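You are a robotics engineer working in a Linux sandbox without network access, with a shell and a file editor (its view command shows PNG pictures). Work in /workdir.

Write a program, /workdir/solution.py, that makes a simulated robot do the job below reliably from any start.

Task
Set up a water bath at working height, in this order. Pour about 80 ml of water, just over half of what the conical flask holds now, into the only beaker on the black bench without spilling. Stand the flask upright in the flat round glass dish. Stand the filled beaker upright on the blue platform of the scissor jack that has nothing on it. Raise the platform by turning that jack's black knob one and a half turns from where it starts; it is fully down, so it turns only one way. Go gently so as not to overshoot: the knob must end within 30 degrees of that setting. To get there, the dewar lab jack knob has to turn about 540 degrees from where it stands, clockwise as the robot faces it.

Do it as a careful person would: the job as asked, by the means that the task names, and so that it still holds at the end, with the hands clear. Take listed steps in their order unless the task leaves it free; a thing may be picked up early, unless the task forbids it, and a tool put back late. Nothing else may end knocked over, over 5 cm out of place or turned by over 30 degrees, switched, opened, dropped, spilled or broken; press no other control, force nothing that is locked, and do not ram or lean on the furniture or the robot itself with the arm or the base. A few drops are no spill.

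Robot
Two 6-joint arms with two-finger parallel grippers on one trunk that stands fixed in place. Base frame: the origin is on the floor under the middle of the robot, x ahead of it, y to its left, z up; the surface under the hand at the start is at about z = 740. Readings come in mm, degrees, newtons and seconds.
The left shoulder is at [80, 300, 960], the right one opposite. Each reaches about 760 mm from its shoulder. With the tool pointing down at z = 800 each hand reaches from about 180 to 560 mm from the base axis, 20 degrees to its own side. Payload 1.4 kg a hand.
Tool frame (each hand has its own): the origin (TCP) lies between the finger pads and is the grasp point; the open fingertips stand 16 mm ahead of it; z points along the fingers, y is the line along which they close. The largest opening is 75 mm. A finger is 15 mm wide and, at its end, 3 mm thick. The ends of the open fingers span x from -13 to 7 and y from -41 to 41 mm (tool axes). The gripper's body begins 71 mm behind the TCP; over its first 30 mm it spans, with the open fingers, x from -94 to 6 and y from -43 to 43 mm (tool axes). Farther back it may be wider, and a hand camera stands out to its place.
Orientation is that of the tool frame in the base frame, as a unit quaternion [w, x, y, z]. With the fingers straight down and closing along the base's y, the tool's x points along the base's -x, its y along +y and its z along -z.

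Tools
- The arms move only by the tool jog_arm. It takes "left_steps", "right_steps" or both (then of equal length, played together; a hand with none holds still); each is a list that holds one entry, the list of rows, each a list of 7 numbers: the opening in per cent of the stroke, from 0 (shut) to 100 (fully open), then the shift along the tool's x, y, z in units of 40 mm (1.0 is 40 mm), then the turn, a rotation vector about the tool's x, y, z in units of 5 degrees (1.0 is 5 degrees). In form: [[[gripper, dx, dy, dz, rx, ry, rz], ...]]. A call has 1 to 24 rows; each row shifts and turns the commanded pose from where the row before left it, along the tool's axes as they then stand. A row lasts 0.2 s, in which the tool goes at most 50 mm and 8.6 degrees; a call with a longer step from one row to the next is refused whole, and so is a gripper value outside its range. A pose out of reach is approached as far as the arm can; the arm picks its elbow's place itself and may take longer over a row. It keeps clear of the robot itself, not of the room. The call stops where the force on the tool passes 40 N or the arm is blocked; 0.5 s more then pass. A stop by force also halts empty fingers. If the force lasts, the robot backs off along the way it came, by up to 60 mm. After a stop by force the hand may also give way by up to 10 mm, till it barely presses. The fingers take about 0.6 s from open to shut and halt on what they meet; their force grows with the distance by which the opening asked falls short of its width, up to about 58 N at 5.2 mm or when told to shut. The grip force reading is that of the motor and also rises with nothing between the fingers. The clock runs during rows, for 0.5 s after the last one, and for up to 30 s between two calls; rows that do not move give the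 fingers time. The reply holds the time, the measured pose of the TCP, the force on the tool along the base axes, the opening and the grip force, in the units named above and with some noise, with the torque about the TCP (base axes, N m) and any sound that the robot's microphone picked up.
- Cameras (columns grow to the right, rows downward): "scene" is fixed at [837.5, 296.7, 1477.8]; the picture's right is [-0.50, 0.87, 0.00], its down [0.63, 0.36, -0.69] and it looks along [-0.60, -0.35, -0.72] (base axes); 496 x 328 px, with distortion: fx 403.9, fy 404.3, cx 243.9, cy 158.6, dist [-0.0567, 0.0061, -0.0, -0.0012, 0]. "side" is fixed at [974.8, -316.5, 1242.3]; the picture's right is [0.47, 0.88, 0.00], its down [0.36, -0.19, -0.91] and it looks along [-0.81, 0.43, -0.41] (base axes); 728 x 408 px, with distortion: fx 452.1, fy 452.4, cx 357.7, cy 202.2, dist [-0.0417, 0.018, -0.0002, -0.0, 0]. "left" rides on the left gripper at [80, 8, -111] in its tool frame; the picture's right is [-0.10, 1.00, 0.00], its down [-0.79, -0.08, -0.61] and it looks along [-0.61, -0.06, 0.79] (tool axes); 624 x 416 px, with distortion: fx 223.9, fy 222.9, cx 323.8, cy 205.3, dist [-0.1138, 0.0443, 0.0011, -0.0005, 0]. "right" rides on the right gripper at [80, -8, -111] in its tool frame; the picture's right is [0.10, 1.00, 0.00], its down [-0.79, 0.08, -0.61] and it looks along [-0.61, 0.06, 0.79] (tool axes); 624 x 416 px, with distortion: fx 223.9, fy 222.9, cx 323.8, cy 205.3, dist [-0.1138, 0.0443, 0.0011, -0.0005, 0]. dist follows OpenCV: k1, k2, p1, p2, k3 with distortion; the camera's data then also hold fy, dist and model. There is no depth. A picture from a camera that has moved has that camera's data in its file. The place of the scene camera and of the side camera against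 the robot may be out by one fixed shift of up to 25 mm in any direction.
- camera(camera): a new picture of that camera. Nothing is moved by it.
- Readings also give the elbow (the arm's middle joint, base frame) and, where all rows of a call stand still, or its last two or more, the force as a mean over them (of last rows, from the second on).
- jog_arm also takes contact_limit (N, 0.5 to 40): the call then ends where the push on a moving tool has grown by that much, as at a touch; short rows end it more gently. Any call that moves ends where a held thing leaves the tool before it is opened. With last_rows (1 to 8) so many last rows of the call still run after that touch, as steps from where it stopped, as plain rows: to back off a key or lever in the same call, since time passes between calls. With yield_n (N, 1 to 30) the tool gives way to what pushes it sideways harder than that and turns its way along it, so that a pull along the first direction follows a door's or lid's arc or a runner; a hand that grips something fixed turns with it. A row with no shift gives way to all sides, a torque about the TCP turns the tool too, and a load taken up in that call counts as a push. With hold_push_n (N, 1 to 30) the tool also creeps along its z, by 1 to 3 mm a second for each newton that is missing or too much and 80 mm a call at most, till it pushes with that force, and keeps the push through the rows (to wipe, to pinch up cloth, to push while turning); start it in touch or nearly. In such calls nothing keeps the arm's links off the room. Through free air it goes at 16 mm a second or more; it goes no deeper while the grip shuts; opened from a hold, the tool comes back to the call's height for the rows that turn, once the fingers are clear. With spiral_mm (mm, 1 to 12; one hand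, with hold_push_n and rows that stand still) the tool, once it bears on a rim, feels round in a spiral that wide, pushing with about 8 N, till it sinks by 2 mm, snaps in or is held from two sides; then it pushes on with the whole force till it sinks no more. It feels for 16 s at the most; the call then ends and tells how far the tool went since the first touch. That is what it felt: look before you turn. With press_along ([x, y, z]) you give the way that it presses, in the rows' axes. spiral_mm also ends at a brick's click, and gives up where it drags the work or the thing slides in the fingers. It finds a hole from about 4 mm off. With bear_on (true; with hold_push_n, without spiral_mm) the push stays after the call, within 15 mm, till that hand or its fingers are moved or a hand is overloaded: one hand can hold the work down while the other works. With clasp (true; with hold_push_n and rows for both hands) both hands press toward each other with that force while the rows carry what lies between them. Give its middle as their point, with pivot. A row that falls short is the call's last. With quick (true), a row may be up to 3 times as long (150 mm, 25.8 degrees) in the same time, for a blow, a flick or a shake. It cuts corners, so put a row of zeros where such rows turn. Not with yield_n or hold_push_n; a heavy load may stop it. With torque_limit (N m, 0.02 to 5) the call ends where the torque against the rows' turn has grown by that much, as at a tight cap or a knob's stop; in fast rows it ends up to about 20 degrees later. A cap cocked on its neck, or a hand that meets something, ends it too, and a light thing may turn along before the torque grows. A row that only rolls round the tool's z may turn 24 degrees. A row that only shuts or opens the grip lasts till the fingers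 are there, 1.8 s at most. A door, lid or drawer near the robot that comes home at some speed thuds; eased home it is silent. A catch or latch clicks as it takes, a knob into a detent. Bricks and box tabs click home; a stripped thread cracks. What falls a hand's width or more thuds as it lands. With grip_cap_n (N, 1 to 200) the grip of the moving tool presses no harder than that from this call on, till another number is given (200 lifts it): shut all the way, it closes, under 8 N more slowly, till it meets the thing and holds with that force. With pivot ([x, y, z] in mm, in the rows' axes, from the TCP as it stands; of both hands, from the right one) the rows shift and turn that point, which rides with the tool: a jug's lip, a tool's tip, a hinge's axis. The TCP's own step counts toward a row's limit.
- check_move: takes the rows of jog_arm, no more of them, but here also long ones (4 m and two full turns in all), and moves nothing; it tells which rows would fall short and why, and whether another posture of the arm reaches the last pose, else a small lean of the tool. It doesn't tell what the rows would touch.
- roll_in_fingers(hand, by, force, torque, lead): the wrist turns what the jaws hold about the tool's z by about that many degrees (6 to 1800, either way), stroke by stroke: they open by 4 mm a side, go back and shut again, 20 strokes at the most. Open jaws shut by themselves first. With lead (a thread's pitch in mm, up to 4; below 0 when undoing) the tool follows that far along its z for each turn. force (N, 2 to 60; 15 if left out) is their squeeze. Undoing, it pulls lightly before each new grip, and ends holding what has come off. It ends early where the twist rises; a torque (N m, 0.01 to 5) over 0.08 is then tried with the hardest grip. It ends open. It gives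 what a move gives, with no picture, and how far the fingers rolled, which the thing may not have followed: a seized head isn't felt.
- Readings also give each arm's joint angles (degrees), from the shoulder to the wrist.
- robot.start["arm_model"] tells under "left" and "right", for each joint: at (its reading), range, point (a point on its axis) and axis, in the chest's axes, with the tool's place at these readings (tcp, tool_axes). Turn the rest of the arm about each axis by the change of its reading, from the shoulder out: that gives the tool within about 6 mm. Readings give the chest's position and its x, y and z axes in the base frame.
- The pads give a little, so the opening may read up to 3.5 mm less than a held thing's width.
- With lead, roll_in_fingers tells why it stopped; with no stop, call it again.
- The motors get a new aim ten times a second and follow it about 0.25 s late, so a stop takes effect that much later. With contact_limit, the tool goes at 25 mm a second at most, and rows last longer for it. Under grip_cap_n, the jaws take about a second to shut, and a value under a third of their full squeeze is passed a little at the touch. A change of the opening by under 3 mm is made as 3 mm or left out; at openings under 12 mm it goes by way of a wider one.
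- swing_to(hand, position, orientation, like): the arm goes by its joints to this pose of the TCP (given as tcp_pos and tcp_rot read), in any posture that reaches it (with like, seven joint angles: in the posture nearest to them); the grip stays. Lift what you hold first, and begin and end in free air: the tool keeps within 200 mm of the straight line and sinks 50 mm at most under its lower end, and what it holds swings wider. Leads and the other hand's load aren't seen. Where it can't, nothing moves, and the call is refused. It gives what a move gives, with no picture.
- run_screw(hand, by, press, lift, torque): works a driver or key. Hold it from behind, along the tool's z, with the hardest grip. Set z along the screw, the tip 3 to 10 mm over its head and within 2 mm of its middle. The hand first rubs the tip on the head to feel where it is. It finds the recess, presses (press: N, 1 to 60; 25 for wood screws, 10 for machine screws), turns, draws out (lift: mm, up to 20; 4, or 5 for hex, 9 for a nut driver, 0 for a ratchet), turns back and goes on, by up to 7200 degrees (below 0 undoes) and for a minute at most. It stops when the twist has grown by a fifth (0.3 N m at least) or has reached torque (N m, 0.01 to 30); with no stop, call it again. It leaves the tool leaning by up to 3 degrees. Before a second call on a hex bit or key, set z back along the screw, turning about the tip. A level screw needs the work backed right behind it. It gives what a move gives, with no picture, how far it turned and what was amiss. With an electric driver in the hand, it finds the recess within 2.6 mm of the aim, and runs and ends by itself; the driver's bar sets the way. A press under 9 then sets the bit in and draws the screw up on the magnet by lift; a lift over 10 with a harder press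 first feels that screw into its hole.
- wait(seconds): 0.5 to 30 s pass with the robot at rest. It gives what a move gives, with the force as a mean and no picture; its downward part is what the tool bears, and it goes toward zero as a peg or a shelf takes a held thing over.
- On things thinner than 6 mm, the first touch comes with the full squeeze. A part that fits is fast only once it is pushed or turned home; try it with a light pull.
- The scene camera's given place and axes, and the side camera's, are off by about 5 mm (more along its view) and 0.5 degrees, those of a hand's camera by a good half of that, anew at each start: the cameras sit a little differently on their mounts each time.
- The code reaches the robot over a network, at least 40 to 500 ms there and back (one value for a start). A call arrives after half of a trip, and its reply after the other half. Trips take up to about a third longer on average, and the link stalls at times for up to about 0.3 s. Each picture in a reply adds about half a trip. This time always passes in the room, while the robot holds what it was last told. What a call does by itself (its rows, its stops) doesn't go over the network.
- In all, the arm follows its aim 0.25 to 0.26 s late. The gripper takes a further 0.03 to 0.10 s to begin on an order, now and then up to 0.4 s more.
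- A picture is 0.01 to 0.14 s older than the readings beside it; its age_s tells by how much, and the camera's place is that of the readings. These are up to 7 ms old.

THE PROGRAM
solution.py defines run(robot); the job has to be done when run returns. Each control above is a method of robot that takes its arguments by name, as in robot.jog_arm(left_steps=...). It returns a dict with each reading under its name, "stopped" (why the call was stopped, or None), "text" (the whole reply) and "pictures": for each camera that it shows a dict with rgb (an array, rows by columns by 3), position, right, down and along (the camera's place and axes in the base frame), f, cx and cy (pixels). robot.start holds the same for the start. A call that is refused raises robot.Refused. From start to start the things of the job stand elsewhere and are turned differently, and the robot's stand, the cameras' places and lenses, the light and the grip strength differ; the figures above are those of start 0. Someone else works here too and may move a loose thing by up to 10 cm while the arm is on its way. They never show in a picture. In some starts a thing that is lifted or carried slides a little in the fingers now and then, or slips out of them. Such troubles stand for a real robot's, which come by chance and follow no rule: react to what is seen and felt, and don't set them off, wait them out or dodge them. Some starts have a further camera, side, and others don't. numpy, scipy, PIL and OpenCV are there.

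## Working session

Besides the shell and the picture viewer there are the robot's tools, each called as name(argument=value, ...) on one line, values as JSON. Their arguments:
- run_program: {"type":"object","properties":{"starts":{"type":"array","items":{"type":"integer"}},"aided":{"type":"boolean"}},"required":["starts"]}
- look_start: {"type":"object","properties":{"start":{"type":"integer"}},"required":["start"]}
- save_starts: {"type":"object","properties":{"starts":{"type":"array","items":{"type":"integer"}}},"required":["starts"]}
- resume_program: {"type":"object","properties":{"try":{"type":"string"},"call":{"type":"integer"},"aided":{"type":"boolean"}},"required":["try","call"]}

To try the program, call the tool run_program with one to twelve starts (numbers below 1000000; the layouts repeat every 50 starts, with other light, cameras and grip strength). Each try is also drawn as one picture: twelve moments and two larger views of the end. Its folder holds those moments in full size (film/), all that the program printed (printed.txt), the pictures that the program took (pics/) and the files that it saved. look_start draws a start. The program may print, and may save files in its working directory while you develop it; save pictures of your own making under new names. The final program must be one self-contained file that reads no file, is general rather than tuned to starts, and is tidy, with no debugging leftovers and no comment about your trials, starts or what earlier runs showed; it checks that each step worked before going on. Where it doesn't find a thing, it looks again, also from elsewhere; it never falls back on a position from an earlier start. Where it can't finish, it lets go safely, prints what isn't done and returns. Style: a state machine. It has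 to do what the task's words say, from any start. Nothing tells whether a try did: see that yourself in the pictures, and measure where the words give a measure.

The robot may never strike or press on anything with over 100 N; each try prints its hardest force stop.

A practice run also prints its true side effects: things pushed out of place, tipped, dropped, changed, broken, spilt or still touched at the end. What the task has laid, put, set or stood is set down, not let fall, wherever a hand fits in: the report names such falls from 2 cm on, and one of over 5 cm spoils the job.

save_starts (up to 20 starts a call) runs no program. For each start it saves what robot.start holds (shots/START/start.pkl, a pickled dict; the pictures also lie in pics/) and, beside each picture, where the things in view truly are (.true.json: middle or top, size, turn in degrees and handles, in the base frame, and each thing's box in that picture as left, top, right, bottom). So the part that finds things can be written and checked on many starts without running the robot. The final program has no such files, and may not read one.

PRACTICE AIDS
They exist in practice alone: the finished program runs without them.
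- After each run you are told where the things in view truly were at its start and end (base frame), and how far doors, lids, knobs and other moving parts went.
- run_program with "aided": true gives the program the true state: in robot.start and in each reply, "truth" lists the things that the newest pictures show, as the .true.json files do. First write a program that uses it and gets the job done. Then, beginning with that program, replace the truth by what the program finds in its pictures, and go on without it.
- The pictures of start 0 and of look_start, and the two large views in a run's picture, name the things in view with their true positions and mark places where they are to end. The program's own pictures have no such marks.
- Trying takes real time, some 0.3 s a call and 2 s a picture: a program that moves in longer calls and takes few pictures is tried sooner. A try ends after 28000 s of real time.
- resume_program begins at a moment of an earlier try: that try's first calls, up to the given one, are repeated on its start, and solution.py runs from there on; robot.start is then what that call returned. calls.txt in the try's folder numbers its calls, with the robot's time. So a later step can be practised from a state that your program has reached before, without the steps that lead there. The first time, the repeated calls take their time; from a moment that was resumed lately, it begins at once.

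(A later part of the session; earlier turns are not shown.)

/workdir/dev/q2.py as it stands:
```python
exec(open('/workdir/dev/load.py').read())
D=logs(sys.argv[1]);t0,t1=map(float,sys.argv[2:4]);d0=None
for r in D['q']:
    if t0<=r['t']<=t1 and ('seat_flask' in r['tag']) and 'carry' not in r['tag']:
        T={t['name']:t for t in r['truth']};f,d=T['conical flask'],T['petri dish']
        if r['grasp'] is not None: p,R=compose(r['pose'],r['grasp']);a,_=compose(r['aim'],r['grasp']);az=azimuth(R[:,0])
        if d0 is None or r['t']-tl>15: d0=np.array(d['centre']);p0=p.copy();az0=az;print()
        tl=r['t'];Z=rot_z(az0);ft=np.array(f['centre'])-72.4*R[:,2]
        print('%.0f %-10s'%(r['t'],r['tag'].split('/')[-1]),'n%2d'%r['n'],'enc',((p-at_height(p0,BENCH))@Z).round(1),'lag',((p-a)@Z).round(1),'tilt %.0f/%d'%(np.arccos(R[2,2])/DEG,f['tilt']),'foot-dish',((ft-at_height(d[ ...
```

```bash
cd /workdir; python3 dev/q2.py 028_start27 0 999; python3 dev/q2.py 028_start31 0 999; cat runs/028_start5/trace.txt; cat runs/028_start27/trace.txt
```

```text
98 check_grip n 2 enc [ 0.   0.  31.9] lag [-1.9 -0.3 -0.1] tilt 0/2 foot-dish [-5. -2. 30.] dish [0. 0.] 0 Fz -5
101 seat_flask n 6 enc [-1.9 -2.  20.7] lag [-1.3 -2.4 -1.8] tilt 0/11 foot-dish [-18.  -3.  21.] dish [0. 0.] 0 Fz -2
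102 seat_flask n 2 enc [ 0.5  1.6 24.6] lag [1.  1.3 2.1] tilt 1/11 foot-dish [-16.  -0.  24.] dish [0. 0.] 0 Fz -5
103 seat_flask n 2 enc [ 0.5 -0.4 21.1] lag [ 1.1 -0.8 -1.4] tilt 1/11 foot-dish [-15.  -3.  21.] dish [0. 0.] 0 Fz -5
104 seat_flask n 2 enc [-0.6  2.2 24.6] lag [-0.   1.9  2.1] tilt 1/11 foot-dish [-16.   1.  24.] dish [0. 0.] 0 Fz -0
105 seat_flask n 2 enc [-1.5 -3.  20. ] lag [-1.  -3.4 -2.5] tilt 1/11 foot-dish [-17.  -4.  20.] dish [0. 0.] 0 Fz -5
106 touch_down n 4 enc [-0.9 -2.  17.2] lag [-0.4 -2.3 -2.3] tilt 1/11 foot-dish [-17.  -3.  17.] dish [0. 0.] 0 Fz -0
107 touch_down n 2 enc [-0.8 -1.6 15.1] lag [-0.2 -1.9 -1.4] tilt 1/11 foot-dish [-16.  -3.  15.] dish [0. 0.] 0 Fz 3
108 touch_down n 2 enc [-0.7 -1.5 14.9] lag [-0.1 -1.8  1.4] tilt 1/11 foot-dish [-16.  -3.  15.] dish [0. 0.] 0 Fz 2
109 touch_down n 2 enc [-0.2 -1.2 14.6] lag [ 0.3 -1.5  4.1] tilt 1/11 foot-dish [-16.  -3.  15.] dish [0. 0.] 0 Fz 6
110 seat_flask n 1 enc [ 0.8 -0.3 14.7] lag [-0.6 -0.7  4.5] tilt 1/11 foot-dish [-15.  -3.  15.] dish [-0.  1.] 0 Fz 4
111 seat_flask n 1 enc [ 1.3 -0.3 14.5] lag [-2.1 -0.6  4.6] tilt 1/12 foot-dish [-15.  -2.  15.] dish [-0.  1.] 0 Fz 5
111 seat_flask n 1 enc [ 2.1 -0.3 14.4] lag [-3.4 -0.6  4.8] tilt 1/12 foot-dish [-14.  -3.  15.] dish [-0.  1.] 0 Fz 4
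112 seat_flask n 1 enc [ 3.  -0.5 14.2] lag [-4.4 -0.7  4.9] tilt 1/12 foot-dish [-13.  -2.  15.] dish [-0.  1.] 0 Fz 3
113 seat_flask n 1 enc [ 7.7  1.2 13.5] lag [-1.7  0.9  4.5] tilt 0/12 foot-dish [-9. -1. 14.] dish [-0.  1.] 0 Fz 3
114 let_go     n 3 enc [ 7.1  1.4 13.8] lag [-0.6  0.2  0.3] tilt 1/12 foot-dish [-9. -1. 14.] dish [-0.  1.] 0 Fz -0
116 let_go     n 2 enc [ 7.1  1.4 13.8] lag [-0.6  0.2  0.3] tilt 1/18 foot-dish [ 1. -1. 12.] dish [-0.  1.] 0 Fz 0
119 let_go     n13 enc [ 7.1  1.4 13.8] lag [-0.6  0.2  0.3] tilt 1/18 foot-dish [ 1. -1. 12.] dish [-0.  1.] 0 Fz -2

101 check_grip n 2 enc [ 0.   0.  32.5] lag [ 0.  -0.8  0.5] tilt 0/1 foot-dish [ 1.  1. 30.] dish [0. 0.] 0 Fz -3
103 seat_flask n 6 enc [-3.3 -0.1 21.7] lag [-0.8 -0.9 -0.8] tilt 0/4 foot-dish [-5.  5. 19.] dish [0. 0.] 0 Fz -4
104 seat_flask n 2 enc [-1.1  4.2 25.1] lag [1.4 3.3 2.6] tilt 1/3 foot-dish [-2.  7. 22.] dish [0. 0.] 0 Fz -2
106 seat_flask n 2 enc [-4.6 -3.9 20.4] lag [-2.1 -4.7 -2.1] tilt 1/4 foot-dish [-6.  0. 18.] dish [0. 0.] 0 Fz -2
106 seat_flask n 2 enc [-1.5  3.9 23.3] lag [1.  3.  0.8] tilt 1/3 foot-dish [-3.  7. 21.] dish [0. 0.] 0 Fz -4
108 seat_flask n 2 enc [-1.1  1.2 24.2] lag [1.4 0.4 1.7] tilt 0/3 foot-dish [-2.  4. 21.] dish [0. 0.] 0 Fz -3
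109 touch_down n 4 enc [-3.4 -0.8 18.2] lag [-0.8 -1.7 -1.3] tilt 0/4 foot-dish [-4.  2. 16.] dish [0. 0.] 0 Fz -1
110 touch_down n 2 enc [-2.3  0.1 16.9] lag [ 0.2 -0.7  0.4] tilt 0/3 foot-dish [-3.  3. 14.] dish [0. 0.] 0 Fz 1
111 touch_down n 2 enc [-0.2  0.1 16.5] lag [ 2.3 -0.8  3. ] tilt 1/4 foot-dish [-1.  2. 14.] dish [0. 1.] 0 Fz 3
112 seat_flask n 1 enc [ 3.7  0.1 17.2] lag [ 4.2 -0.7  4. ] tilt 1/4 foot-dish [ 2.  3. 15.] dish [-1.  1.] 0 Fz -1
114 let_go     n 3 enc [ 0.7 -2.1 15.9] lag [-3.  -2.3 -1.3] tilt 1/4 foot-dish [-0.  0. 13.] dish [-1.  1.] 0 Fz -2
115 let_go     n 2 enc [ 0.7 -2.1 15.9] lag [-3.  -2.3 -1.3] tilt 1/10 foot-dish [ 7.  0. 11.] dish [-1.  1.] 0 Fz -2
118 let_go     n13 enc [ 0.7 -2.1 15.9] lag [-3.  -2.3 -1.3] tilt 1/9 foot-dish [ 6.  1. 11.] dish [-1.  1.] 0 Fz -3

225 check_grip n 2 enc [ 0.   0.  31.2] lag [-0.2  0.6 -0.8] tilt 0/1 foot-dish [-1. -2. 31.] dish [0. 0.] 0 Fz -4
228 seat_flask n 7 enc [ 0.7  1.4 23.1] lag [3.1 2.  0.6] tilt 1/14 foot-dish [-12.   3.  24.] dish [0. 0.] 0 Fz -2
229 seat_flask n 2 enc [ 0.3  0.4 24.7] lag [2.6 1.  2.2] tilt 0/14 foot-dish [-13.   2.  25.] dish [0. 0.] 0 Fz -2
230 seat_flask n 2 enc [-2.5  0.5 22.2] lag [-0.2  1.1 -0.3] tilt 0/14 foot-dish [-15.   1.  23.] dish [0. 0.] 0 Fz -1
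232 touch_down n 5 enc [-5.6 -0.9 16.6] lag [-3.2 -0.3 -2.9] tilt 1/15 foot-dish [-18.   0.  18.] dish [0. 0.] 0 Fz -2
233 touch_down n 2 enc [-5.8  1.1 14.8] lag [-3.5  1.7 -1.7] tilt 1/14 foot-dish [-18.   2.  16.] dish [0. 0.] 0 Fz 1
234 touch_down n 2 enc [-5.1  0.5 14.5] lag [-2.8  1.1  1. ] tilt 1/14 foot-dish [-18.   2.  16.] dish [0. 0.] 0 Fz 2
235 touch_down n 2 enc [-4.5  1.  14.1] lag [-2.2  1.6  3.6] tilt 1/14 foot-dish [-17.   2.  16.] dish [0. 0.] 0 Fz 5
236 seat_flask n 1 enc [-1.8  0.3 14.3] lag [-1.5  0.9  4.1] tilt 0/15 foot-dish [-15.   2.  16.] dish [0. 0.] 0 Fz 1
237 seat_flask n 1 enc [ 0.6  0.8 13.5] lag [-1.1  1.4  3.6] tilt 1/17 foot-dish [-13.   2.  15.] dish [0. 0.] 0 Fz 4
238 seat_flask n 1 enc [ 1.9  0.2 13.1] lag [-1.7  0.8  3.5] tilt 1/17 foot-dish [-12.   2.  15.] dish [0. 0.] 0 Fz 2
239 seat_flask n 1 enc [ 4.   0.2 12.6] lag [-1.7  0.9  3.3] tilt 1/18 foot-dish [-11.   1.  15.] dish [0. 1.] 0 Fz 3
240 let_go     n 2 enc [ 3.6  0.8 13. ] lag [-0.4  0.6  0.4] tilt 1/18 foot-dish [-11.   1.  15.] dish [0. 1.] 0 Fz -2
241 let_go     n 2 enc [ 3.6  0.8 13. ] lag [-0.4  0.6  0.4] tilt 1/18 foot-dish [-10.  -0.  14.] dish [0. 1.] 0 Fz -2
244 let_go     n13 enc [ 3.6  0.8 13. ] lag [-0.4  0.6  0.4] tilt 1/18 foot-dish [-10.  -0.  14.] dish [0. 1.] 0 Fz -2
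  53 survey [] -> None {'flask': [467.5, -233.7, 740.0], 'beaker': [366.3, 274.2, 740.0], 'dish': [620.5, -182.7, 740.0]}
53 prepare [] -> next_step 
  60 spot ['dish'] -> None 
  64 spot ['dish'] -> None 
  68 spot ['dish'] -> None 
  89 survey [] -> None {'flask': [467.5, -233.7, 740.0], 'beaker': [366.3, 274.2, 740.0], 'dish': [620.7, -183.4, 740.0]}
  95 spot ['dish'] -> None 
  98 spot ['dish'] -> None 
  103 spot ['dish'] -> None 
103 locate !! Trouble('the dish could not be located')
  60 survey [] -> None {'flask': [441.2, -245.2, 740.0], 'beaker': [618.9, 217.9, 740.0], 'dish': [224.9, -186.9, 740.0]}
60 prepare [] -> next_step 
  67 spot ['dish'] -> [ 223.16 -184.16  740.  ] 
67 locate ['dish', 'right'] -> [ 223.16 -184.16  740.  ] 
    71 spot ['flask'] -> [ 441.16 -244.16  740.  ] 
  86 FIT flask foot shift [-4.  -1.   3.1] ddip -2.0 m 0.99 true tilt 1
  86 FIT flask foot shift [  4.5   0.  -12. ] ddip 2.0 m 0.53 true tilt 1
  86 FIT flask foot shift [-2.  -1.   0.1] ddip -1.0 m 1.14 true tilt 1
  86 check_grip ['right'] ->  [(35.4, np.float64(53.9))]
86 take ['right', 'flask', 55] -> None [(35.4, np.float64(53.9))]
  92 FIT flask foot shift [-0.   1.   1.5] ddip 0.0 m 0.79 true tilt 1
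  92 FIT flask foot shift [ 13.9  -1.  -16. ] ddip 6.0 m 0.68 true tilt 1
  92 FIT flask foot shift [ 1.  3. -0.] ddip 0.5 m 1.14 true tilt 1
  92 check_grip ['right'] ->  [(35.0, np.float64(54.4))]
  92 spot ['dish'] -> [ 221.16 -185.16  740.  ] 
92 aim_at_dish ['right'] -> [ 221.16 -185.16  740.  ] 
  98 FIT flask foot shift [25.   1.  -0.8] ddip 12.0 m 0.43 true tilt 2
  98 FIT flask foot shift [ 28.4  -1.  -16.9] ddip 12.0 m 0.37 true tilt 2
  98 FIT flask foot shift [26.3  0.   2.6] ddip 13.0 m 0.47 true tilt 2
  98 check_grip ['right'] ->  [(35.0, np.float64(67.4))]
  98 spot ['dish'] -> None 
  109 touch_down ['right'] -> 754.6213958815263 
  119 let_go ['right'] -> None [('conical', [226.0, -190.0, 824.0], 18), ('lab bea', [621.0, 216.0, 787.0], 0), ('petri d', [225.0, -189.0, 747.0], 0)]
119 seat_flask ['right'] -> None 
129 LEAN m 0.60 [ 221.99 -191.73  750.  ] [-2. 13.  0.] true 18
129 check_flask !! Trouble('the flask is not seen in the dish')
  131 free_hand ['left'] -> None 
  132 free_hand ['right'] -> None 
  179 survey !! Trouble('not found: the flask')
179 recover !! Trouble('not found: the flask')
```

View /workdir/runs/028_start27/film.png

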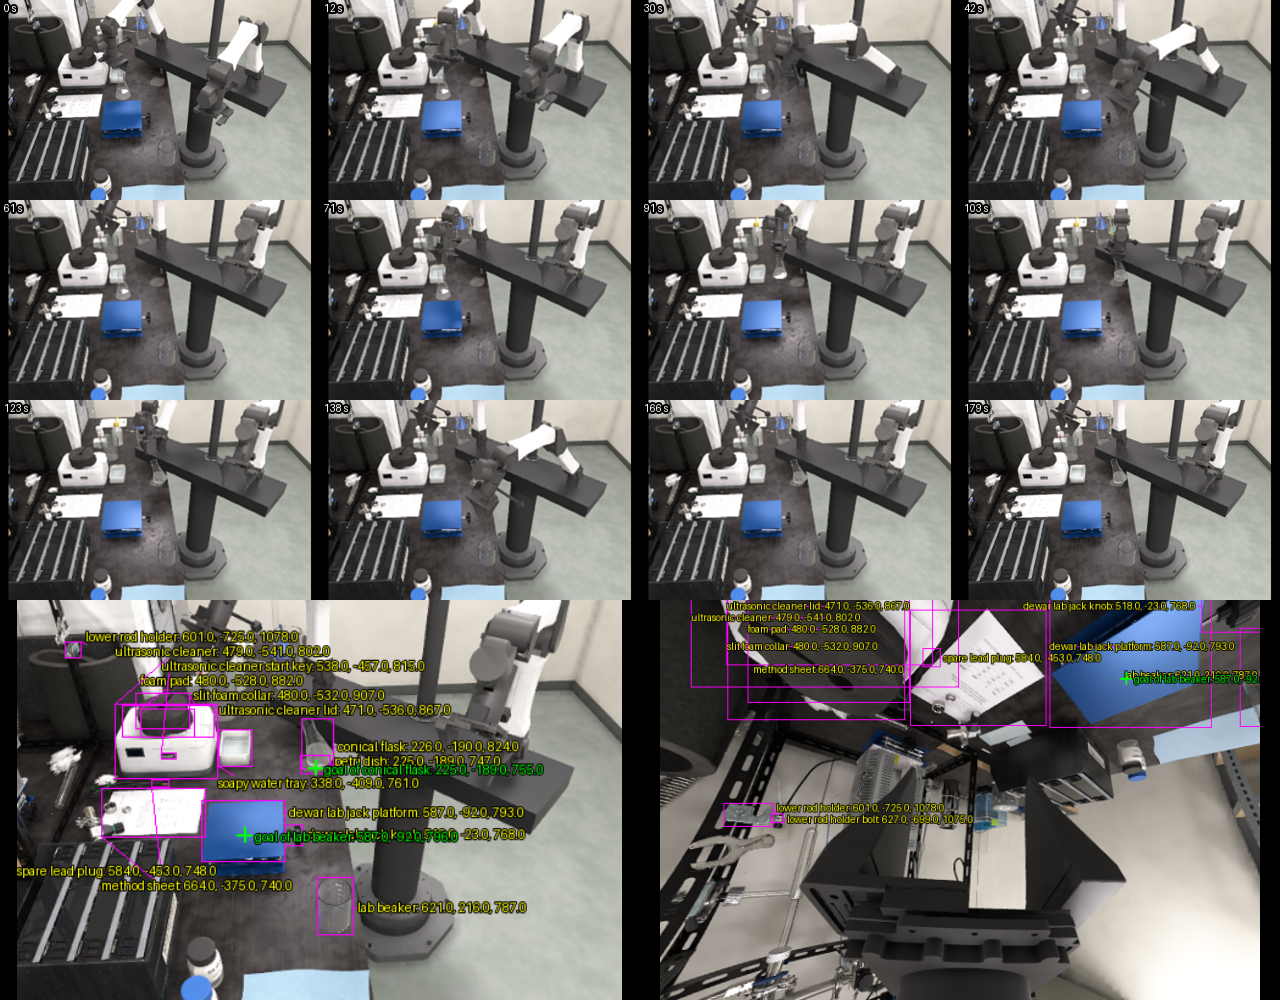

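```bash
cd /workdir; cat dev/load.py dev/devlib.py dev/w.py; cat src/p1_geom.py | sed -n 1,166p
```

```text
import sys,pickle,json,glob,os,time
sys.path.insert(0,'/workdir')
from mont import mont
for f in sorted(glob.glob('/workdir/src/p*.py')): exec(compile(open(f).read(),f,'exec'))
np.set_printoptions(precision=2,suppress=True,linewidth=170)
def start_truth(s):
    T={}
    for f in glob.glob(f'/workdir/shots/{s%50}/pics/*.true.json'):
        for t in json.load(open(f))['things']: T.setdefault(t['name'],t)
    return T
def bgr(v,g=.7): return (255*(v.rgb[:,:,::-1]/255.)**g).astype(np.uint8)
def logs(run):
    if isinstance(run,int): run=os.path.basename(glob.glob(f'/workdir/runs/{run:03d}_*')[0])
    D=pickle.load(open(f'/workdir/runs/{run}/log.pkl','rb'))
    L=D if isinstance(D,list) else D['views']
    for l in L:
        v=View.__new__(View);v.__dict__.update(l['v']);l['v']=v
        if v.rgb.ndim<3: v.rgb=cv2.imdecode(v.rgb,1);v.free=np.unpackbits(v.free).reshape(v.rgb.shape[:2])>0
    if isinstance(D,list): return L
    D['jack']=Jack(*D['jack']);D['start']=int(run.split('start')[1]);return D
def tru(s,jack):
    T=start_truth(s);J=T['dewar lab jack top'];tj=Jack(J['top'][0],J['top'][1],J['yaw']+90)
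    return {k:at_height(jack.to_base(tj.to_own(np.array(T[n]['centre'])+(2*heading(T[n]['yaw']) if k=='beaker' else 0))),BENCH) for k,n in (('flask','conical flask'),('beaker','lab beaker'),('dish','petri dish'))}
def rect(v,o,ex,ey,xr,yr,sc,g=.7):
    X,Y=np.meshgrid(np.arange(*xr,1/sc),np.arange(yr[1],yr[0],-1/sc));uv=v.project(o+X[...,None]*ex+Y[...,None]*ey).astype(np.float32)
    im=cv2.remap(bgr(v,g),uv[...,0],uv[...,1],cv2.INTER_CUBIC)
    for x in range(int(np.ceil(xr[0]/10))*10,int(xr[1]),10): cv2.line(im,(int((x-xr[0])*sc),0),(int((x-xr[0])*sc),12),(0,255,0));cv2.putText(im,str(x),(int((x-xr[0])*sc)-8,24),0,.35,(0,255,0))
    for y in range(int(np.ceil(yr[0]/10))*10,int(yr[1]),10): cv2.line(im,(0,int((yr[1]-y)*sc)),(12,int((yr[1]-y)*sc)),(0,255,0));cv2.putText(im,str(y),(14,int((yr[1]-y)*sc)+4),0,.35,(0,255,0))
    return im
GL={'flask':FLASK,'beaker':BEAKER,'dish':DISH}
def tru_at(D,l):
    T=start_truth(D['start']);J=T['dewar lab jack top'];tj=Jack(J['top'][0],J['top'][1],J['yaw']+90);o=tru(D['start'],D['jack'])
    for r in D['q']:
        if r['t']>l['t']: break
        for t in r['truth'] or []:
            for k,n in (('flask','conical flask'),('beaker','lab beaker'),('dish','petri dish')):
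                if t['name']==n: o[k]=D['jack'].to_base(tj.to_own(np.array(t['centre'])+(2*heading(t['yaw']) if k=='beaker' else 0)))-UP*{'flask':72.4,'beaker':47.4,'dish':7}[k]
    return o
def draw(v,g,p,axes=np.eye(3),im=None,col=(0,255,0),sc=1):
    im=cv2.resize(bgr(v),None,fx=sc,fy=sc,interpolation=cv2.INTER_CUBIC) if im is None else im
    P,_=g.outline(((v.p-p)@axes)[None])
    for u in v.project(P[0]@axes.T+p): cv2.circle(im,tuple(((u+.5)*sc).astype(int).tolist()),1 if sc>1 else 0,col,-1)
    return im


import pickle,time
LOG=[];LAST=[{}];QLOG=[];LAST=[{}];TAG=['']
np.set_printoptions(precision=2,suppress=True,linewidth=170)
_look=Arm.glance
def look(self,*a,**k):
    v=_look(self,*a,**k);c=copy.copy(v);c.layers={};c.free=np.packbits(c.free);c.rgb=cv2.imencode('.png',c.rgb)[1];LOG.append(dict(tag=TAG[0],v=c,truth=LAST[0].get('truth'),t=LAST[0]['time_s'],pose=self.pose,width=self.width,grasp=self.grasp if self.thing else None,thing=self.thing and self.thing.name));return v
Arm.glance=look
_look2=Arm.look
def look2(self,*a,**k):
    v=_look2(self,*a,**k);l=LOG[-1];l['v'].p,l['v'].R,l['v'].slack=v.p,v.R,v.slack;l['pose']=self.pose;j=self.calibration.jack;l['jack']=j and (*j.origin[:2],j.yaw);return v
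Arm.look=look2
_send=Arm._send
def send(self,commands,**k):
    r=_send(self,commands,**k)
    QLOG.append(dict(tag=TAG[0],hand=self.hand,cmd=inverse(self.hand,self.command),q=self.q,target=self.target,dir=self.direction,sag=self.sag,n=len(commands),force=self.force,t=self.reply['time_s'],width=self.width,truth=self.reply.get('truth'),pose=self.pose,stopped=r,grasp=self.grasp if self.thing else None,mass=self.mass,aim=self.aim,gf=self.reply.get(self.hand+'_gripper_force')));return r
Arm._send=send
def dump(rig):
    out=[]
    for l in LOG:
        out.append({**l,'v':l['v'].__dict__})
    j=rig.jack
    pickle.dump(dict(views=out,q=QLOG,jack=(*j.origin[:2],j.yaw),errors=rig.calibration.errors),open('log.pkl','wb'))
NAMES=(('flask','conical flask'),('beaker','lab beaker'),('dish','petri dish'))
def truth(r,name): return next((t for t in r.get('truth',[]) if t['name']==name),None)
def true_jack(robot):
    J=truth(robot.start,'dewar lab jack top');return Jack(J['top'][0],J['top'][1],J['yaw']+90)
def true_places(rig,r):
    tj=true_jack(rig.robot);o={}
    for k,n in NAMES:
        t=truth(r,n)
        if t: o[k]=at_height(rig.jack.to_base(tj.to_own(np.array(t['centre'])+(2*heading(t['yaw']) if k=='beaker' else 0))),BENCH)
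    return o
def tell(rig,tag,h='right'):
    a=rig.arms[h];r=a.reply;o=[]
    for t in r.get('truth',[]):
        if t['name'] in('conical flask','lab beaker','petri dish'): o.append((t['name'][:7],t['centre'],t['tilt']))
        if t['name']=='dewar lab jack knob': o.append(('knob',t['now']))
    print(tag,'t',r['time_s'],'err',a.pose[0]-a.aim[0],'dq',a.q-a.target,'w',a.width,'F',a.force,o)
class Spy:
    def __init__(s,r): s.r=r;s.start=r.start;s.Refused=r.Refused
    def __getattr__(s,n):
        f=getattr(s.r,n)
        def g(**k):
            r=f(**k);LAST[0]={**LAST[0],**r};return r
        return g
exec(open('/workdir/dev/load.py').read())
D=logs(sys.argv[1]);t0,t1=map(float,sys.argv[2:4]);k=int(sys.argv[4]) if len(sys.argv)>4 else 1
L=[l for l in D['views'] if t0<=l['t']<=t1 and 'fill' in l['tag']][::k];ims=[]
for l in L:
    v=l['v'];b=tru_at(D,l)['beaker'];n=unit(at_height(b-v.p,0));ex=np.cross(n,UP)
    im=rect(v,b,ex,UP,(-75,75),(-40,170),1.7,.6);cv2.putText(im,'%.0f'%l['t'],(200,40),0,.6,(0,255,255));ims.append(im)
while len(ims)%5: ims.append(0*ims[0])
cv2.imwrite('v/s.png',np.vstack([np.hstack(ims[i:i+5]) for i in range(0,len(ims),5)]))
import copy
import itertools

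import cv2
import numpy as np
from scipy import ndimage
from scipy.optimize import least_squares
from scipy.spatial.transform import Rotation

DEG = np.pi / 180
UP = np.array([0.0, 0.0, 1.0])
BENCH = 740.0


# ---------------------------------------------------------------- geometry

def unit(v):
    v = np.asarray(v, float)
    return v / np.linalg.norm(v, axis=-1, keepdims=True)


def turn(vector):
    """Rotation matrix of a rotation vector in degrees."""
    return cv2.Rodrigues(np.asarray(vector, float) * DEG)[0]


def turn_of(matrix):
    """Rotation vector, in degrees, of a rotation matrix."""
    return Rotation.from_matrix(matrix).as_rotvec() / DEG


def rot_x(a):
    c, s = np.cos(a * DEG), np.sin(a * DEG)
    return np.array([[1, 0, 0], [0, c, -s], [0, s, c]])


def rot_y(a):
    c, s = np.cos(a * DEG), np.sin(a * DEG)
    return np.array([[c, 0, s], [0, 1, 0], [-s, 0, c]])


def rot_z(a):
    c, s = np.cos(a * DEG), np.sin(a * DEG)
    return np.array([[c, -s, 0], [s, c, 0], [0, 0, 1]])


def heading(a):
    return np.array([np.cos(a * DEG), np.sin(a * DEG), 0.0])


def azimuth(v):
    return np.arctan2(v[1], v[0]) / DEG


def wrap(a, period=360.0):
    return (a + period / 2) % period - period / 2


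def at_height(p, z):
    return np.array([p[0], p[1], z], float)


def tool_axes(az, dip, roll=0.0):
    """Tool whose fingers head to `az`, `dip` degrees below level, with the camera beneath at roll 0."""
    return rot_z(az) @ rot_y(90 + dip) @ rot_z(roll)


def compose(a, b):
    return a[0] + a[1] @ b[0], a[1] @ b[1]


def invert(a):
    return -a[1].T @ a[0], a[1].T


def moved(pose, shift):
    return pose[0] + shift, pose[1]


def balls_at(balls, pose):
    return np.c_[balls[:, :3] @ pose[1].T + pose[0], balls[:, 3]]


def between(a, b, step, angle):
    """Poses from a (left out) to b on a straight line, at most `step` mm and `angle` degrees apart."""
    w = turn_of(a[1].T @ b[1])
    n = int(max(1, np.ceil(np.linalg.norm(b[0] - a[0]) / step), np.ceil(np.linalg.norm(w) / angle)))
    return [(a[0] + (b[0] - a[0]) * k / n, a[1] @ turn(w * k / n)) for k in range(1, n + 1)]


def smooth(stations, step, angle):
    """Poses along a chain of straight lines, evenly paced but easing in and out."""
    lengths = [max(np.linalg.norm(b[0] - a[0]) / step, np.linalg.norm(turn_of(a[1].T @ b[1])) / angle, 1e-6)
               for a, b in zip(stations, stations[1:])]
    gone = np.r_[0, np.cumsum(lengths)]
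    n = int(np.ceil(gone[-1])) + 3
    pace = np.cumsum(np.minimum(np.minimum(np.arange(1, n + 1), np.arange(n, 0, -1)), 4))
    poses = []
    for t in np.interp(pace / pace[-1] * gone[-1], gone, np.arange(len(gone))):
        i = min(int(t), len(lengths) - 1)
        (p, R), (p1, R1) = stations[i:i + 2]
        poses.append((p + (p1 - p) * (t - i), R @ turn(turn_of(R.T @ R1) * (t - i))))
    return poses


# ---------------------------------------------------------------- the arms' kinematics

SIDE = {"left": 1, "right": -1}
JOINT_LOW = np.array([-148.0, -88, 2, -88, 2, -118])
JOINT_HIGH = np.array([173.0, 118, 175, 88, 178, 118])
UPPER_ARM, FOREARM, WRIST_LINK = 264.0, np.array([-60.0, 0, 245]), 74.0
STRETCHED_ELBOW = np.arctan2(-FOREARM[0], FOREARM[2]) / DEG
WRIST_TO_TCP = np.array([44.0, 0, 166.3])
CAMERA_PLACE = {h: np.array([80.0, 8 * s, -111]) for h, s in SIDE.items()}
CAMERA_AXES = {h: unit([[-0.098 * s, 0.995, 0], [-0.787, -0.077 * s, -0.612], [-0.609, -0.06 * s, 0.791]]).T
               for h, s in SIDE.items()}


def arm_root(hand):
    return np.array([60.0, 300 * SIDE[hand], 960])


def chain(hand, q):
    """Shoulder, elbow, the two wrist points and the TCP, and the tool's axes."""
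    m = -SIDE[hand]
    R = rot_z(m * q[0])
    points = [arm_root(hand) + 20 * R[:, 0]]
    for angle, link in zip(q[1:4], (UPPER_ARM * UP, FOREARM, WRIST_LINK * UP)):
        R = R @ rot_y(angle)
        points.append(points[-1] + R @ link)
    R = R @ rot_x(m * (q[4] - 90)) @ rot_z(m * q[5])
    return np.array(points + [points[-1] + R @ WRIST_TO_TCP]), R


def forward(hand, q):
    points, R = chain(hand, q)
    return points[-1], R


def inverse(hand, pose):
    """Joint angles (elbow up) for a pose, whatever their limits; the stretched arm just beyond its reach, then None."""
    p, R = pose
    m = -SIDE[hand]
    w = p - R @ WRIST_TO_TCP - arm_root(hand)
    base = azimuth(w)
    M = rot_z(-base) @ R
    yaw, pitch = -np.arcsin(np.clip(M[1, 2], -1, 1)), np.arctan2(M[0, 2], M[2, 2])
    roll = azimuth(((rot_y(pitch / DEG) @ rot_x(yaw / DEG)).T @ M)[:, 0])
    r = np.hypot(w[0], w[1]) - 20 - WRIST_LINK * np.sin(pitch)
    z = w[2] - WRIST_LINK * np.cos(pitch)
    fore = np.linalg.norm(FOREARM)
    cosine = (r * r + z * z - UPPER_ARM ** 2 - fore ** 2) / (2 * UPPER_ARM * fore)
    if not -1 < cosine < 1.12:
        return None
    bend = np.arccos(min(cosine, 0.99))
    shoulder = np.arctan2(r, z) - np.arctan2(fore * np.sin(bend), UPPER_ARM + fore * cosine)
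    elbow = bend + STRETCHED_ELBOW * DEG
    return np.array([m * base, shoulder / DEG, elbow / DEG, wrap((pitch - shoulder - elbow) / DEG),
                     90 + m * yaw / DEG, m * roll])


def joint_margin(q):
    """Degrees left to the nearest joint limit, or mm to the end of the arm's reach."""
    if q is None:
        return -90.0
    return min((q - JOINT_LOW).min(), (JOINT_HIGH - q).min(), ((q[2] - STRETCHED_ELBOW) / 7.1) ** 2 - 1.3)
```

```bash
cd /workdir; cat src/p2_cal.py; cat src/p6_plan.py
```

```text
# ---------------------------------------------------------------- pictures

class View:
    """A picture with its camera model. `p` and `R` are the best estimate of where the camera stood."""

    def __init__(self, name, picture):
        self.name = name
        self.rgb = np.asarray(picture["rgb"])
        u, _, v = np.linalg.svd(np.array([picture["right"], picture["down"], picture["along"]], float).T)
        self.p, self.R = np.array(picture["position"], float), u @ v
        self.given = (self.p, self.R)
        self.f = np.array([picture["f"], picture.get("fy", picture["f"])], float)
        self.centre = np.array([picture["cx"], picture["cy"]], float)
        self.dist = np.array(picture.get("dist", np.zeros(5)), float)
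        self.free = np.ones(self.rgb.shape[:2], bool)
        self.joints, self.slack, self.jack_marks = None, np.zeros(6), None
        self.layers = {}

    def shifted(self, x):
        other = copy.copy(self)
        other.p, other.R = self.p + x[:3], turn(x[3:]) @ self.R
        return other

    def distortion(self, x, y):
        k1, k2, p1, p2, k3 = self.dist
        r2 = np.minimum(x * x + y * y, 9.0)
        return (1 + r2 * (k1 + r2 * (k2 + r2 * k3)),
                2 * p1 * x * y + p2 * (r2 + 2 * x * x), p1 * (r2 + 2 * y * y) + 2 * p2 * x * y)

    def project(self, points):
        c = (np.asarray(points, float) - self.p) @ self.R
        z = np.maximum(c[..., 2], 1e-3)
        x, y = np.clip(c[..., 0] / z, -9, 9), np.clip(c[..., 1] / z, -9, 9)
        g, dx, dy = self.distortion(x, y)
        return np.stack([x * g + dx, y * g + dy], -1) * self.f + self.centre

    def local_rays(self, uv):
        t = (np.asarray(uv, float) - self.centre) / self.f
        x, y = t[..., 0], t[..., 1]
        for _ in range(20):
            g, dx, dy = self.distortion(x, y)
            x, y = (x + (t[..., 0] - dx) / g) / 2, (y + (t[..., 1] - dy) / g) / 2
        return unit(np.stack([x, y, np.ones_like(x)], -1))

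    def shows(self, uv):
        """Which of these pixels lie in the picture and are not masked."""
        h, w = self.free.shape
        inside = (uv[..., 0] > 2) & (uv[..., 0] < w - 3) & (uv[..., 1] > 2) & (uv[..., 1] < h - 3)
        return inside & self.free[np.clip(uv[..., 1], 0, h - 1).astype(int), np.clip(uv[..., 0], 0, w - 1).astype(int)]

    def hide(self, pixels):
        """Masks the convex hull of these pixels."""
        mask = np.zeros(self.free.shape, np.uint8)
        cv2.fillConvexPoly(mask, cv2.convexHull(np.clip(pixels, -2000, 2000).astype(np.int32)), 1)
        self.free = self.free & (cv2.dilate(mask, np.ones((9, 9), np.uint8)) == 0)

    def hide_hand(self, opening):
        """Masks the fingers and the gripper's body, drawn from their outline in the tool's axes."""
        local = copy.copy(self)
        local.p, local.R = CAMERA_PLACE[self.name], CAMERA_AXES[self.name]
        g = opening / 2
        parts = [[(x, s * y, z) for x, y, z in ((8, g, 17), (-14, g, 17), (8, g + 4, 17), (8, g, -70),
                                               (8, g + 31, -56), (8, g + 31, -70), (-45, g, -56), (-45, g + 31, -56))]
                 for s in (1, -1)]
        parts.append([(x, y, z) for x in (-60, -5) for y in (-50, 50) for z in (-60, -130)])
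        for part in parts:
            corners = np.array(part, float)
            mix = np.linspace(0, 1, 7)[:, None, None, None]
            self.hide(local.project((corners[:, None] * mix + corners[None] * (1 - mix)).reshape(-1, 3)))

    def layer(self, name):
        if name not in self.layers:
            rgb = cv2.GaussianBlur(self.rgb.astype(np.float32), (0, 0), 0.7)
            self.layers.update(blue=rgb[..., 2], blueness=rgb[..., 2] - rgb[..., 0],
                               paint=((rgb[..., 2] - rgb[..., 0] > 0.36 * rgb[..., 2] + 4)
                                      & (rgb[..., 2] - rgb[..., 1] > 0.17 * rgb[..., 2] + 2)).astype(np.float32),
                               grey=np.sqrt(rgb.mean(2) + 8))
        return self.layers[name]

    def grain(self, blur):
        """Per pixel, as complex numbers of size 1 where distinct: the lines' doubled direction, and the way to the light."""
        if blur not in self.layers:
            grey = self.layer("grey")
            slope = cv2.Scharr(grey, -1, 1, 0) + 1j * cv2.Scharr(grey, -1, 0, 1)
            energy = ndimage.gaussian_filter(abs(slope) ** 2, blur)
            energy += 4 * np.percentile(energy[self.free], 25) + 1e-3
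            self.layers[blur] = (ndimage.gaussian_filter(-slope ** 2, blur) / energy,
                                 ndimage.gaussian_filter(slope, blur) / np.sqrt(energy))
        return self.layers[blur]


def sample(image, uv):
    return ndimage.map_coordinates(image, [uv[..., 1], uv[..., 0]], order=1, mode="nearest")


def plan_grid(centre, half, cell, z):
    """Points of a level square at height z; rows run along x and columns along y."""
    s = np.arange(-half, half + cell / 2, cell)
    x, y = np.meshgrid(centre[0] + s, centre[1] + s, indexing="ij")
    return np.stack([x, y, np.full_like(x, z)], -1)


# ---------------------------------------------------------------- the jack, and the arms' calibration against it

PLATE_HALF = np.array([91.5, 98.4])
PLATE_TOP, FOOT_TOP = BENCH + 56, BENCH + 3.5


class Jack:
    """The jack's place. Its own x points from the knob into the jack, its y to the left, and z is the base's."""

    def __init__(self, x, y, yaw):
        self.origin, self.yaw, self.R = np.array([x, y, 0.0]), yaw, rot_z(yaw)

    def to_base(self, points):
        return np.asarray(points, float) @ self.R.T + self.origin

    def to_own(self, points):
        return (np.asarray(points, float) - self.origin) @ self.R

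    def edges(self, eye):
        """Ends of the four edges of the platform and the four of the foot, as their outline is seen from `eye`."""
        corners = np.array([[-1, -1], [1, -1], [1, 1], [-1, 1]]) * PLATE_HALF
        outward = np.array([[0, -1], [1, 0], [0, 1], [-1, 0]])
        near = ((self.to_own(eye)[:2] - corners) * outward).sum(1) > 0
        z = np.r_[PLATE_TOP - 1.0 * near, np.where(near, BENCH, FOOT_TOP)]
        ends = [self.to_base(np.c_[np.tile(c, (2, 1)), z]) for c in (corners, np.roll(corners, -1, 0))]
        return ends[0], ends[1], np.c_[np.tile(outward, (2, 1)), np.zeros(8)] @ self.R.T

    def covers(self, eye, points, z, margin):
        """Whether the sight lines to these points cross the plate at height z."""
        hit = eye + (points - eye) * ((z - eye[2]) / (points[:, 2] - eye[2]))[:, None]
        return (abs(self.to_own(hit)[:, :2]) < PLATE_HALF + margin).all(1)

    def marks(self, view, reach, count=32):
        """Finds the plates' edges within `reach` pixels of where they are expected: (edge numbers, rays)."""
        a, b, outward = self.edges(view.p)
        edge = np.repeat(np.arange(8), count)
        points = a[edge] + (b - a)[edge] * np.tile(np.linspace(0.04, 0.96, count), 8)[:, None]
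        margin = 3 + reach
        backed = (edge < 4) & self.covers(view.p, points, FOOT_TOP, margin)
        good = ~((edge >= 4) & self.covers(view.p, points, PLATE_TOP, margin)) & ~(backed & (reach > 4))
        uv = view.project(points)
        along = view.project(points + unit(b - a)[edge]) - uv
        normal = unit(np.c_[-along[:, 1], along[:, 0]] + 1e-9)
        normal *= -np.sign(((view.project(points + outward[edge]) - uv) * normal).sum(1))[:, None]
        steps = np.arange(-reach, reach + 0.01, 0.25)
        line = uv[:, None] + normal[:, None] * steps[:, None]
        rise = sample(view.layer("blueness"), line + normal[:, None]) - sample(view.layer("blueness"), line - normal[:, None])
        best = rise.argmax(1)
        found = line[np.arange(len(edge)), best]
        good &= (rise.max(1) > 7) & (best > 0) & (best < len(steps) - 1) & view.shows(found)
        good &= sample(view.layer("paint"), found + 3 * normal) > 0.5
        return edge[good], view.local_rays(found[good])

    def misfit(self, view, marks):
        """Distances in pixels between found marks and the edges."""
        a, b, _ = self.edges(view.p)
        return (marks[1] @ view.R.T * unit(np.cross(a - view.p, b - view.p))[marks[0]]).sum(1) * view.f[0]


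def find_platform(views, centre, half):
    """Best match of the platform's rectangle to the blue paint in these views: (Jack, share that is blue)."""
    cell = 4.0
    grid = plan_grid(centre, half, cell, PLATE_TOP)
    blue, seen = np.zeros(grid.shape[:2], np.float32), np.zeros(grid.shape[:2], np.float32)
    for view in views:
        uv = view.project(grid)
        shown, paint = view.shows(uv), sample(view.layer("paint"), uv)
        weight = shown * (1.0 if view.name in SIDE else 0.2 + 0.5 * paint)
        blue += weight * paint
        seen += weight
    vote = ((2 * blue - seen) / (seen + 0.3)).astype(np.float32)
    offsets = plan_grid((0, 0), 160, cell, 0)
    best = (-np.inf,)
    for yaw in np.arange(-88.0, 90, 2):
        beyond = (abs(offsets @ rot_z(yaw))[..., :2] - PLATE_HALF).max(-1)
        inside = (beyond < 0).astype(np.float32)
        score = cv2.filter2D(vote, -1, inside - ((beyond >= 0) & (beyond < 16)), borderType=cv2.BORDER_CONSTANT)
        i = np.unravel_index(score.argmax(), score.shape)
        if score[i] > best[0]:
            best = (score[i], i, yaw, inside)
    _, i, yaw, inside = best
    share = cv2.filter2D((vote > 0).astype(np.float32), -1, inside / inside.sum(), borderType=cv2.BORDER_CONSTANT)[i]
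    return Jack(grid[i][0], grid[i][1], yaw), float(share)


class Calibration:
    """Where the hands and their cameras truly are, fitted to the jack's edges in all pictures so far.

    Per arm: six joint offsets, a shift and turn of its root, and a shift and turn of the camera on its mount.
    Each picture has a little slack of its own on top of that.
    """

    SPREAD = np.r_[0.7, 0.7, 0.7, 2.2, 2.2, 2.2, 5, 3, 2, 0.3, 0.4, 0.3, 2, 2, 2, 0.3, 0.3, 0.3]
    SLACK = np.r_[0.7, 0.7, 0.7, 0.13, 0.13, 0.13]

    def __init__(self, jack=None):
        self.errors = {hand: np.zeros(18) for hand in SIDE}
        self.jack, self.views = jack, []

    def merit(self):
        """How many marks in all its views the fit explains."""
        return sum((abs(self.jack.misfit(view, view.jack_marks)) < 1).sum() for view in self.views)

    def true_chain(self, hand, q, e=None):
        """The arm's points and the tool's axes at these joint readings, with its errors as fitted or as given."""
        e = self.errors[hand] if e is None else e
        (points, R), tilt = chain(hand, q + e[:6]), turn(e[9:12])
        return arm_root(hand) + e[6:9] + (points - arm_root(hand)) @ tilt.T, tilt @ R

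    def true_pose(self, hand, q, e=None):
        points, R = self.true_chain(hand, q, e)
        return points[-1], R

    def joints_for(self, hand, pose):
        """The joint readings at which the tool truly has this pose, or None."""
        e = self.errors[hand]
        tilt = turn(e[9:12])
        q = inverse(hand, (arm_root(hand) + tilt.T @ (pose[0] - arm_root(hand) - e[6:9]), tilt.T @ pose[1]))
        return None if q is None else q - e[:6]

    def camera_pose(self, view, e):
        p0, R0 = forward(view.name, view.joints)
        p, R = self.true_pose(view.name, view.joints, e)
        return p + R @ (R0.T @ (view.given[0] - p0) + e[12:15]), R @ turn(e[15:18]) @ R0.T @ view.given[1]

    def place(self, view):
        p, R = self.camera_pose(view, self.errors[view.name])
        view.p, view.R = p + view.slack[:3], turn(view.slack[3:]) @ R

    def lock_on(self, view, jack, spread):
        """Aligns one view by itself with the jack, from several first guesses; keeps the marks if they fit."""
        best = (0, None)
        guesses = [(0, 0, 0)] + ([] if spread < 1 else [(3, 0, 0), (-3, 0, 0), (0, 3, 0), (0, -3, 0)])
        prior = spread * np.r_[6, 6, 6, 3, 3, 3]
        for guess in guesses:
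            x = np.r_[0, 0, 0, view.R @ np.array(guess, float)]
            for reach in (r for r in (24, 12, 6, 3, 2.5) if r <= 24 * spread):
                marks = jack.marks(view.shifted(x), reach)
                if len(marks[0]) < 20:
                    break
                x = least_squares(lambda y: np.r_[jack.misfit(view.shifted(y), marks), y / prior], x,
                                  loss="soft_l1" if reach > 20 else "cauchy", f_scale=reach / 5, max_nfev=12).x
            else:
                close = abs(jack.misfit(view.shifted(x), marks)) < 1.0
                merit = close.sum() - 2 * np.sum((x / prior) ** 2)
                if merit > best[0] and (np.bincount(marks[0][close] % 4, minlength=4) >= 6).sum() >= 2:
                    best = (merit, (marks[0][close], marks[1][close]))
        view.jack_marks = best[1] if best[0] >= 25 else None
        return view.jack_marks is not None

    def add(self, view, spread):
        """Places a new view, and learns from it if it shows the jack."""
        self.place(view)
        if self.jack is not None and self.lock_on(view, self.jack, spread):
            kept = copy.copy(view)
            kept.rgb, kept.free, kept.layers = None, None, {}
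            self.views.append(kept)
            self.solve()
            view.p, view.R, view.slack = kept.p, kept.R, kept.slack

    def solve(self, rounds=4):
        first = {"left": 3, "right": 21}
        for _ in range(rounds):
            n = 39 + 6 * len(self.views)
            weight = 1 / np.r_[1e3, 1e3, 1e3, self.SPREAD, self.SPREAD, np.tile(self.SLACK, len(self.views))] ** 2
            state = np.concatenate([np.zeros(3), self.errors["left"], self.errors["right"]] + [v.slack for v in self.views])
            for k, view in enumerate(self.views):
                weight[39 + 6 * k:45 + 6 * k] /= 1 + np.sum((view.slack / self.SLACK) ** 2) / 15
            normal, pull = np.diag(weight), -weight * state
            for k, view in enumerate(self.views):
                e, jack = self.errors[view.name], self.jack
                r = jack.misfit(view, view.jack_marks)
                by_pose = np.array([jack.misfit(view.shifted(d), view.jack_marks) - r for d in np.eye(6) * 0.01]).T / 0.01
                by_jack = np.array([Jack(*(np.r_[jack.origin[:2], jack.yaw] + d)).misfit(view, view.jack_marks) - r
                                    for d in np.eye(3) * 0.01]).T / 0.01
                if "sensitivity" not in view.layers:
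                    p0, R0 = self.camera_pose(view, e)
                    view.layers["sensitivity"] = np.array([np.r_[p - p0, turn_of(R @ R0.T)] for p, R in (
                        self.camera_pose(view, e + d) for d in np.eye(18) * 0.01)]).T / 0.01
                J = np.zeros((len(r), n))
                J[:, :3], J[:, 39 + 6 * k:45 + 6 * k] = by_jack, by_pose
                J[:, first[view.name]:first[view.name] + 18] = by_pose @ view.layers["sensitivity"]
                w = 1 / 0.6 ** 2 / (1 + (r / max(0.6, 1.5 * np.median(abs(r)))) ** 2)
                normal += J.T @ (J * w[:, None])
                pull -= J.T @ (r * w)
            step = np.linalg.solve(normal, pull)
            self.jack = Jack(*(np.r_[self.jack.origin[:2], self.jack.yaw] + step[:3]))
            for hand, i in first.items():
                self.errors[hand] = self.errors[hand] + step[i:i + 18]
            for k, view in enumerate(self.views):
                view.slack = view.slack + step[39 + 6 * k:45 + 6 * k]
                self.place(view)


# ---------------------------------------------------------------- what the arms must keep clear of

SHOULDER_PLATE = ((-100, -450, 795), (168, 450, 853))
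BENCH_EDGE = -238.0
FAR_FROM_TIPS = np.r_[3:5, 8:28]  # among the balls that cover an arm


def look_pose(hand, point, az, elevation, distance, above=22.0, roll=0.0):
    """Tool pose whose camera looks toward `az` and down at a point that lies `above` degrees up the picture."""
    sight = rot_z(az) @ rot_y(90 + elevation)
    R = sight @ rot_z(90 + roll) @ rot_x(-above) @ CAMERA_AXES[hand].T
    return point - distance * sight[:, 2] - R @ CAMERA_PLACE[hand], R


def arm_balls(arm, q, opening=75.0):
    """Balls (x, y, z, radius) that cover the arm at these joint readings; the first ten are the fingers."""
    points, R = arm.calibration.true_chain(arm.hand, q)
    g = opening / 2
    tool = np.array([(x, s * (g + y), z, r) for s in (1, -1) for x, y, z, r in (
        (-3, 2, 8, 9), (-10, 7, -20, 15), (-15, 13, -55, 20), (-50, 13, -60, 17), (-82, 13, -64, 12))]
        + [(x, y, -84, 24) for x in (-22, -66) for y in (-24, 24)]
        + [(-44, 0, z, 35) for z in (-115, -145, -175)]
        + [(88, 0, -121, 24), (50, 0, -125, 11), (20, 0, -125, 11)], float)
    upward = unit(points[3] - points[2])
    outward = np.cross(upward, rot_z(-SIDE[arm.hand] * q[0])[:, 1])
    links = [(*(points[3] + 55 * outward), 42), (*points[2], 45), (*points[1], 50)]
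    links += [(*(points[1] + (points[2] - points[1]) * t), 38) for t in (0.25, 0.5, 0.75)]
    links += [(*(points[0] + (points[1] - points[0]) * t), 40) for t in (0.4, 0.7)]
    return np.vstack([balls_at(tool, (points[-1], R)), links])


def box_gap(points, low, high):
    d = np.maximum(np.asarray(low) - points, points - np.asarray(high))
    return np.linalg.norm(np.maximum(d, 0), axis=1) + np.minimum(d.max(1), 0)


def post_gap(points, place, radius, top):
    d = np.c_[np.linalg.norm(points[:, :2] - place[:2], axis=1) - radius, points[:, 2] - top]
    return np.linalg.norm(np.maximum(d, 0), axis=1) + np.minimum(d.max(1), 0)


class Room:
    """Free space: above the bench, off the robot, the jack, the glassware and the clutter round the work area."""

    def __init__(self, jack, posts=(), other_arm=None, ceiling_of_unknown=None):
        self.jack, self.posts, self.other_arm, self.unknown = jack, list(posts), other_arm, ceiling_of_unknown

    @staticmethod
    def robot_hides(eye, point):
        line = np.linspace(0, 1, 15)[:, None]
        return (box_gap(eye + (point - eye) * line, *SHOULDER_PLATE) < 42 * line[:, 0]).any()

    def gaps(self, balls, bench=True):
        p, own = balls[:, :3], self.jack.to_own(balls[:, :3])
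        gaps = [p[:, 2] - BENCH * bench,
                box_gap(p, *SHOULDER_PLATE),
                post_gap(p, np.array([-40.0, 0]), 40, 2000),
                box_gap(own, (*-PLATE_HALF, 0), (*PLATE_HALF, PLATE_TOP)),
                box_gap(own, (-128, -28, 0), (0, 28, PLATE_TOP)),
                box_gap(own, (120, 120, 0), (900, 900, 905)), box_gap(own, (25, 325, 0), (900, 900, 840)),
                box_gap(own, (115, -900, 0), (900, -280, 935)), box_gap(own, (0, -900, 0), (900, -325, 785)),
                box_gap(own, (-120, -900, 0), (900, -570, 960))]
        gaps += [post_gap(p, *post) for post in self.posts]
        if self.unknown is not None:
            gaps.append(box_gap(own, (-250, -900, 0), (900, 900, self.unknown)))
        gaps = np.min(gaps, axis=0) - balls[:, 3]
        return gaps if self.other_arm is None else np.minimum(gaps, self.arm_gaps(balls))

    def arm_gaps(self, balls):
        apart = np.linalg.norm(balls[:, None, :3] - self.other_arm[None, :, :3], axis=2) - self.other_arm[:, 3]
        return apart.min(1) - balls[:, 3] - 15

    def clearance(self, arm, q, opening=75.0, load=None):
        """Least gap, in mm, between the room and the arm with the balls that it carries (tool axes)."""
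        balls = arm_balls(arm, q, opening)
        carried = balls[:0] if load is None else balls_at(load, arm.calibration.true_pose(arm.hand, q))
        outer = np.vstack([balls[:22], carried])
        return min(self.gaps(np.vstack([balls, carried])).min(),
                   (post_gap(outer[:, :3], arm_root(arm.hand), 62, 1010) - outer[:, 3]).min())


def joint_line(hand, a, b, step=30.0, angle=7.0):
    """Joint angles from a (left out) to b, in steps that move the tool by about `step` mm and `angle` degrees."""
    poses = [forward(hand, a + (b - a) * t) for t in np.linspace(0, 1, 5)]
    need = max(max(np.linalg.norm(v[0] - u[0]) / step, np.linalg.norm(turn_of(u[1].T @ v[1])) / angle)
               for u, v in zip(poses, poses[1:]))
    n = max(1, int(np.ceil(4 * need)))
    return [a + (b - a) * k / n for k in range(1, n + 1)]


def find_route(arm, goal, room, wanted=15.0):
    """A path of joint angles for the empty hand: direct, or by way of raised postures. None if all are blocked."""
    hand, start = arm.hand, arm.target

    def raised(q, up, back=0.0):
        p, R = forward(hand, q)
        for share in (1.0, 0.7, 0.4):
            for lean in (0, 10, 20, 35):
                higher = inverse(hand, (p + share * (up * UP - back * R[:, 2]),
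                                        turn(-lean * rot_z(-SIDE[hand] * q[0])[:, 1]) @ R))
                if joint_margin(higher) > 0:
                    return higher
        return q

    at_start, at_goal = (room.clearance(arm, q, arm.width) - 2 for q in (start, goal))
    tucked = np.array([(start[0] + goal[0]) / 2, 0, 80, 60, 90, (start[5] + goal[5]) / 2])
    ways = [[]] + [via for way in ((45, 30), (60, 0), (110, 60), (130, 0), (220, 0)) for via in (
        [raised(start, *way)], [raised(goal, *way)], [raised(start, *way), raised(goal, *way)])]
    ways += [[raised(start, *way), *middle, raised(goal, *way)] for way in ((110, 60), (130, 0))
             for middle in ([tucked], [np.r_[start[0], tucked[1:]], np.r_[goal[0], tucked[1:]]])]
    best = (None, -6.0)
    for via in ways:
        stations = [start, *via, goal]
        path = [q for a, b in zip(stations, stations[1:]) for q in joint_line(hand, a, b)]
        gone = np.cumsum([np.linalg.norm(forward(hand, a)[0] - forward(hand, b)[0]) for a, b in zip([start] + path, path)])
        needed = np.minimum(wanted, np.minimum(at_start + gone / 8, max(at_goal, 0) + (gone[-1] - gone) / 8))
        spare = min(room.clearance(arm, q, arm.width) - gap for q, gap in zip(path, needed))
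        if spare > best[1]:
            best = (path, spare)
        if spare >= 0:
            break
    return best[0]
```

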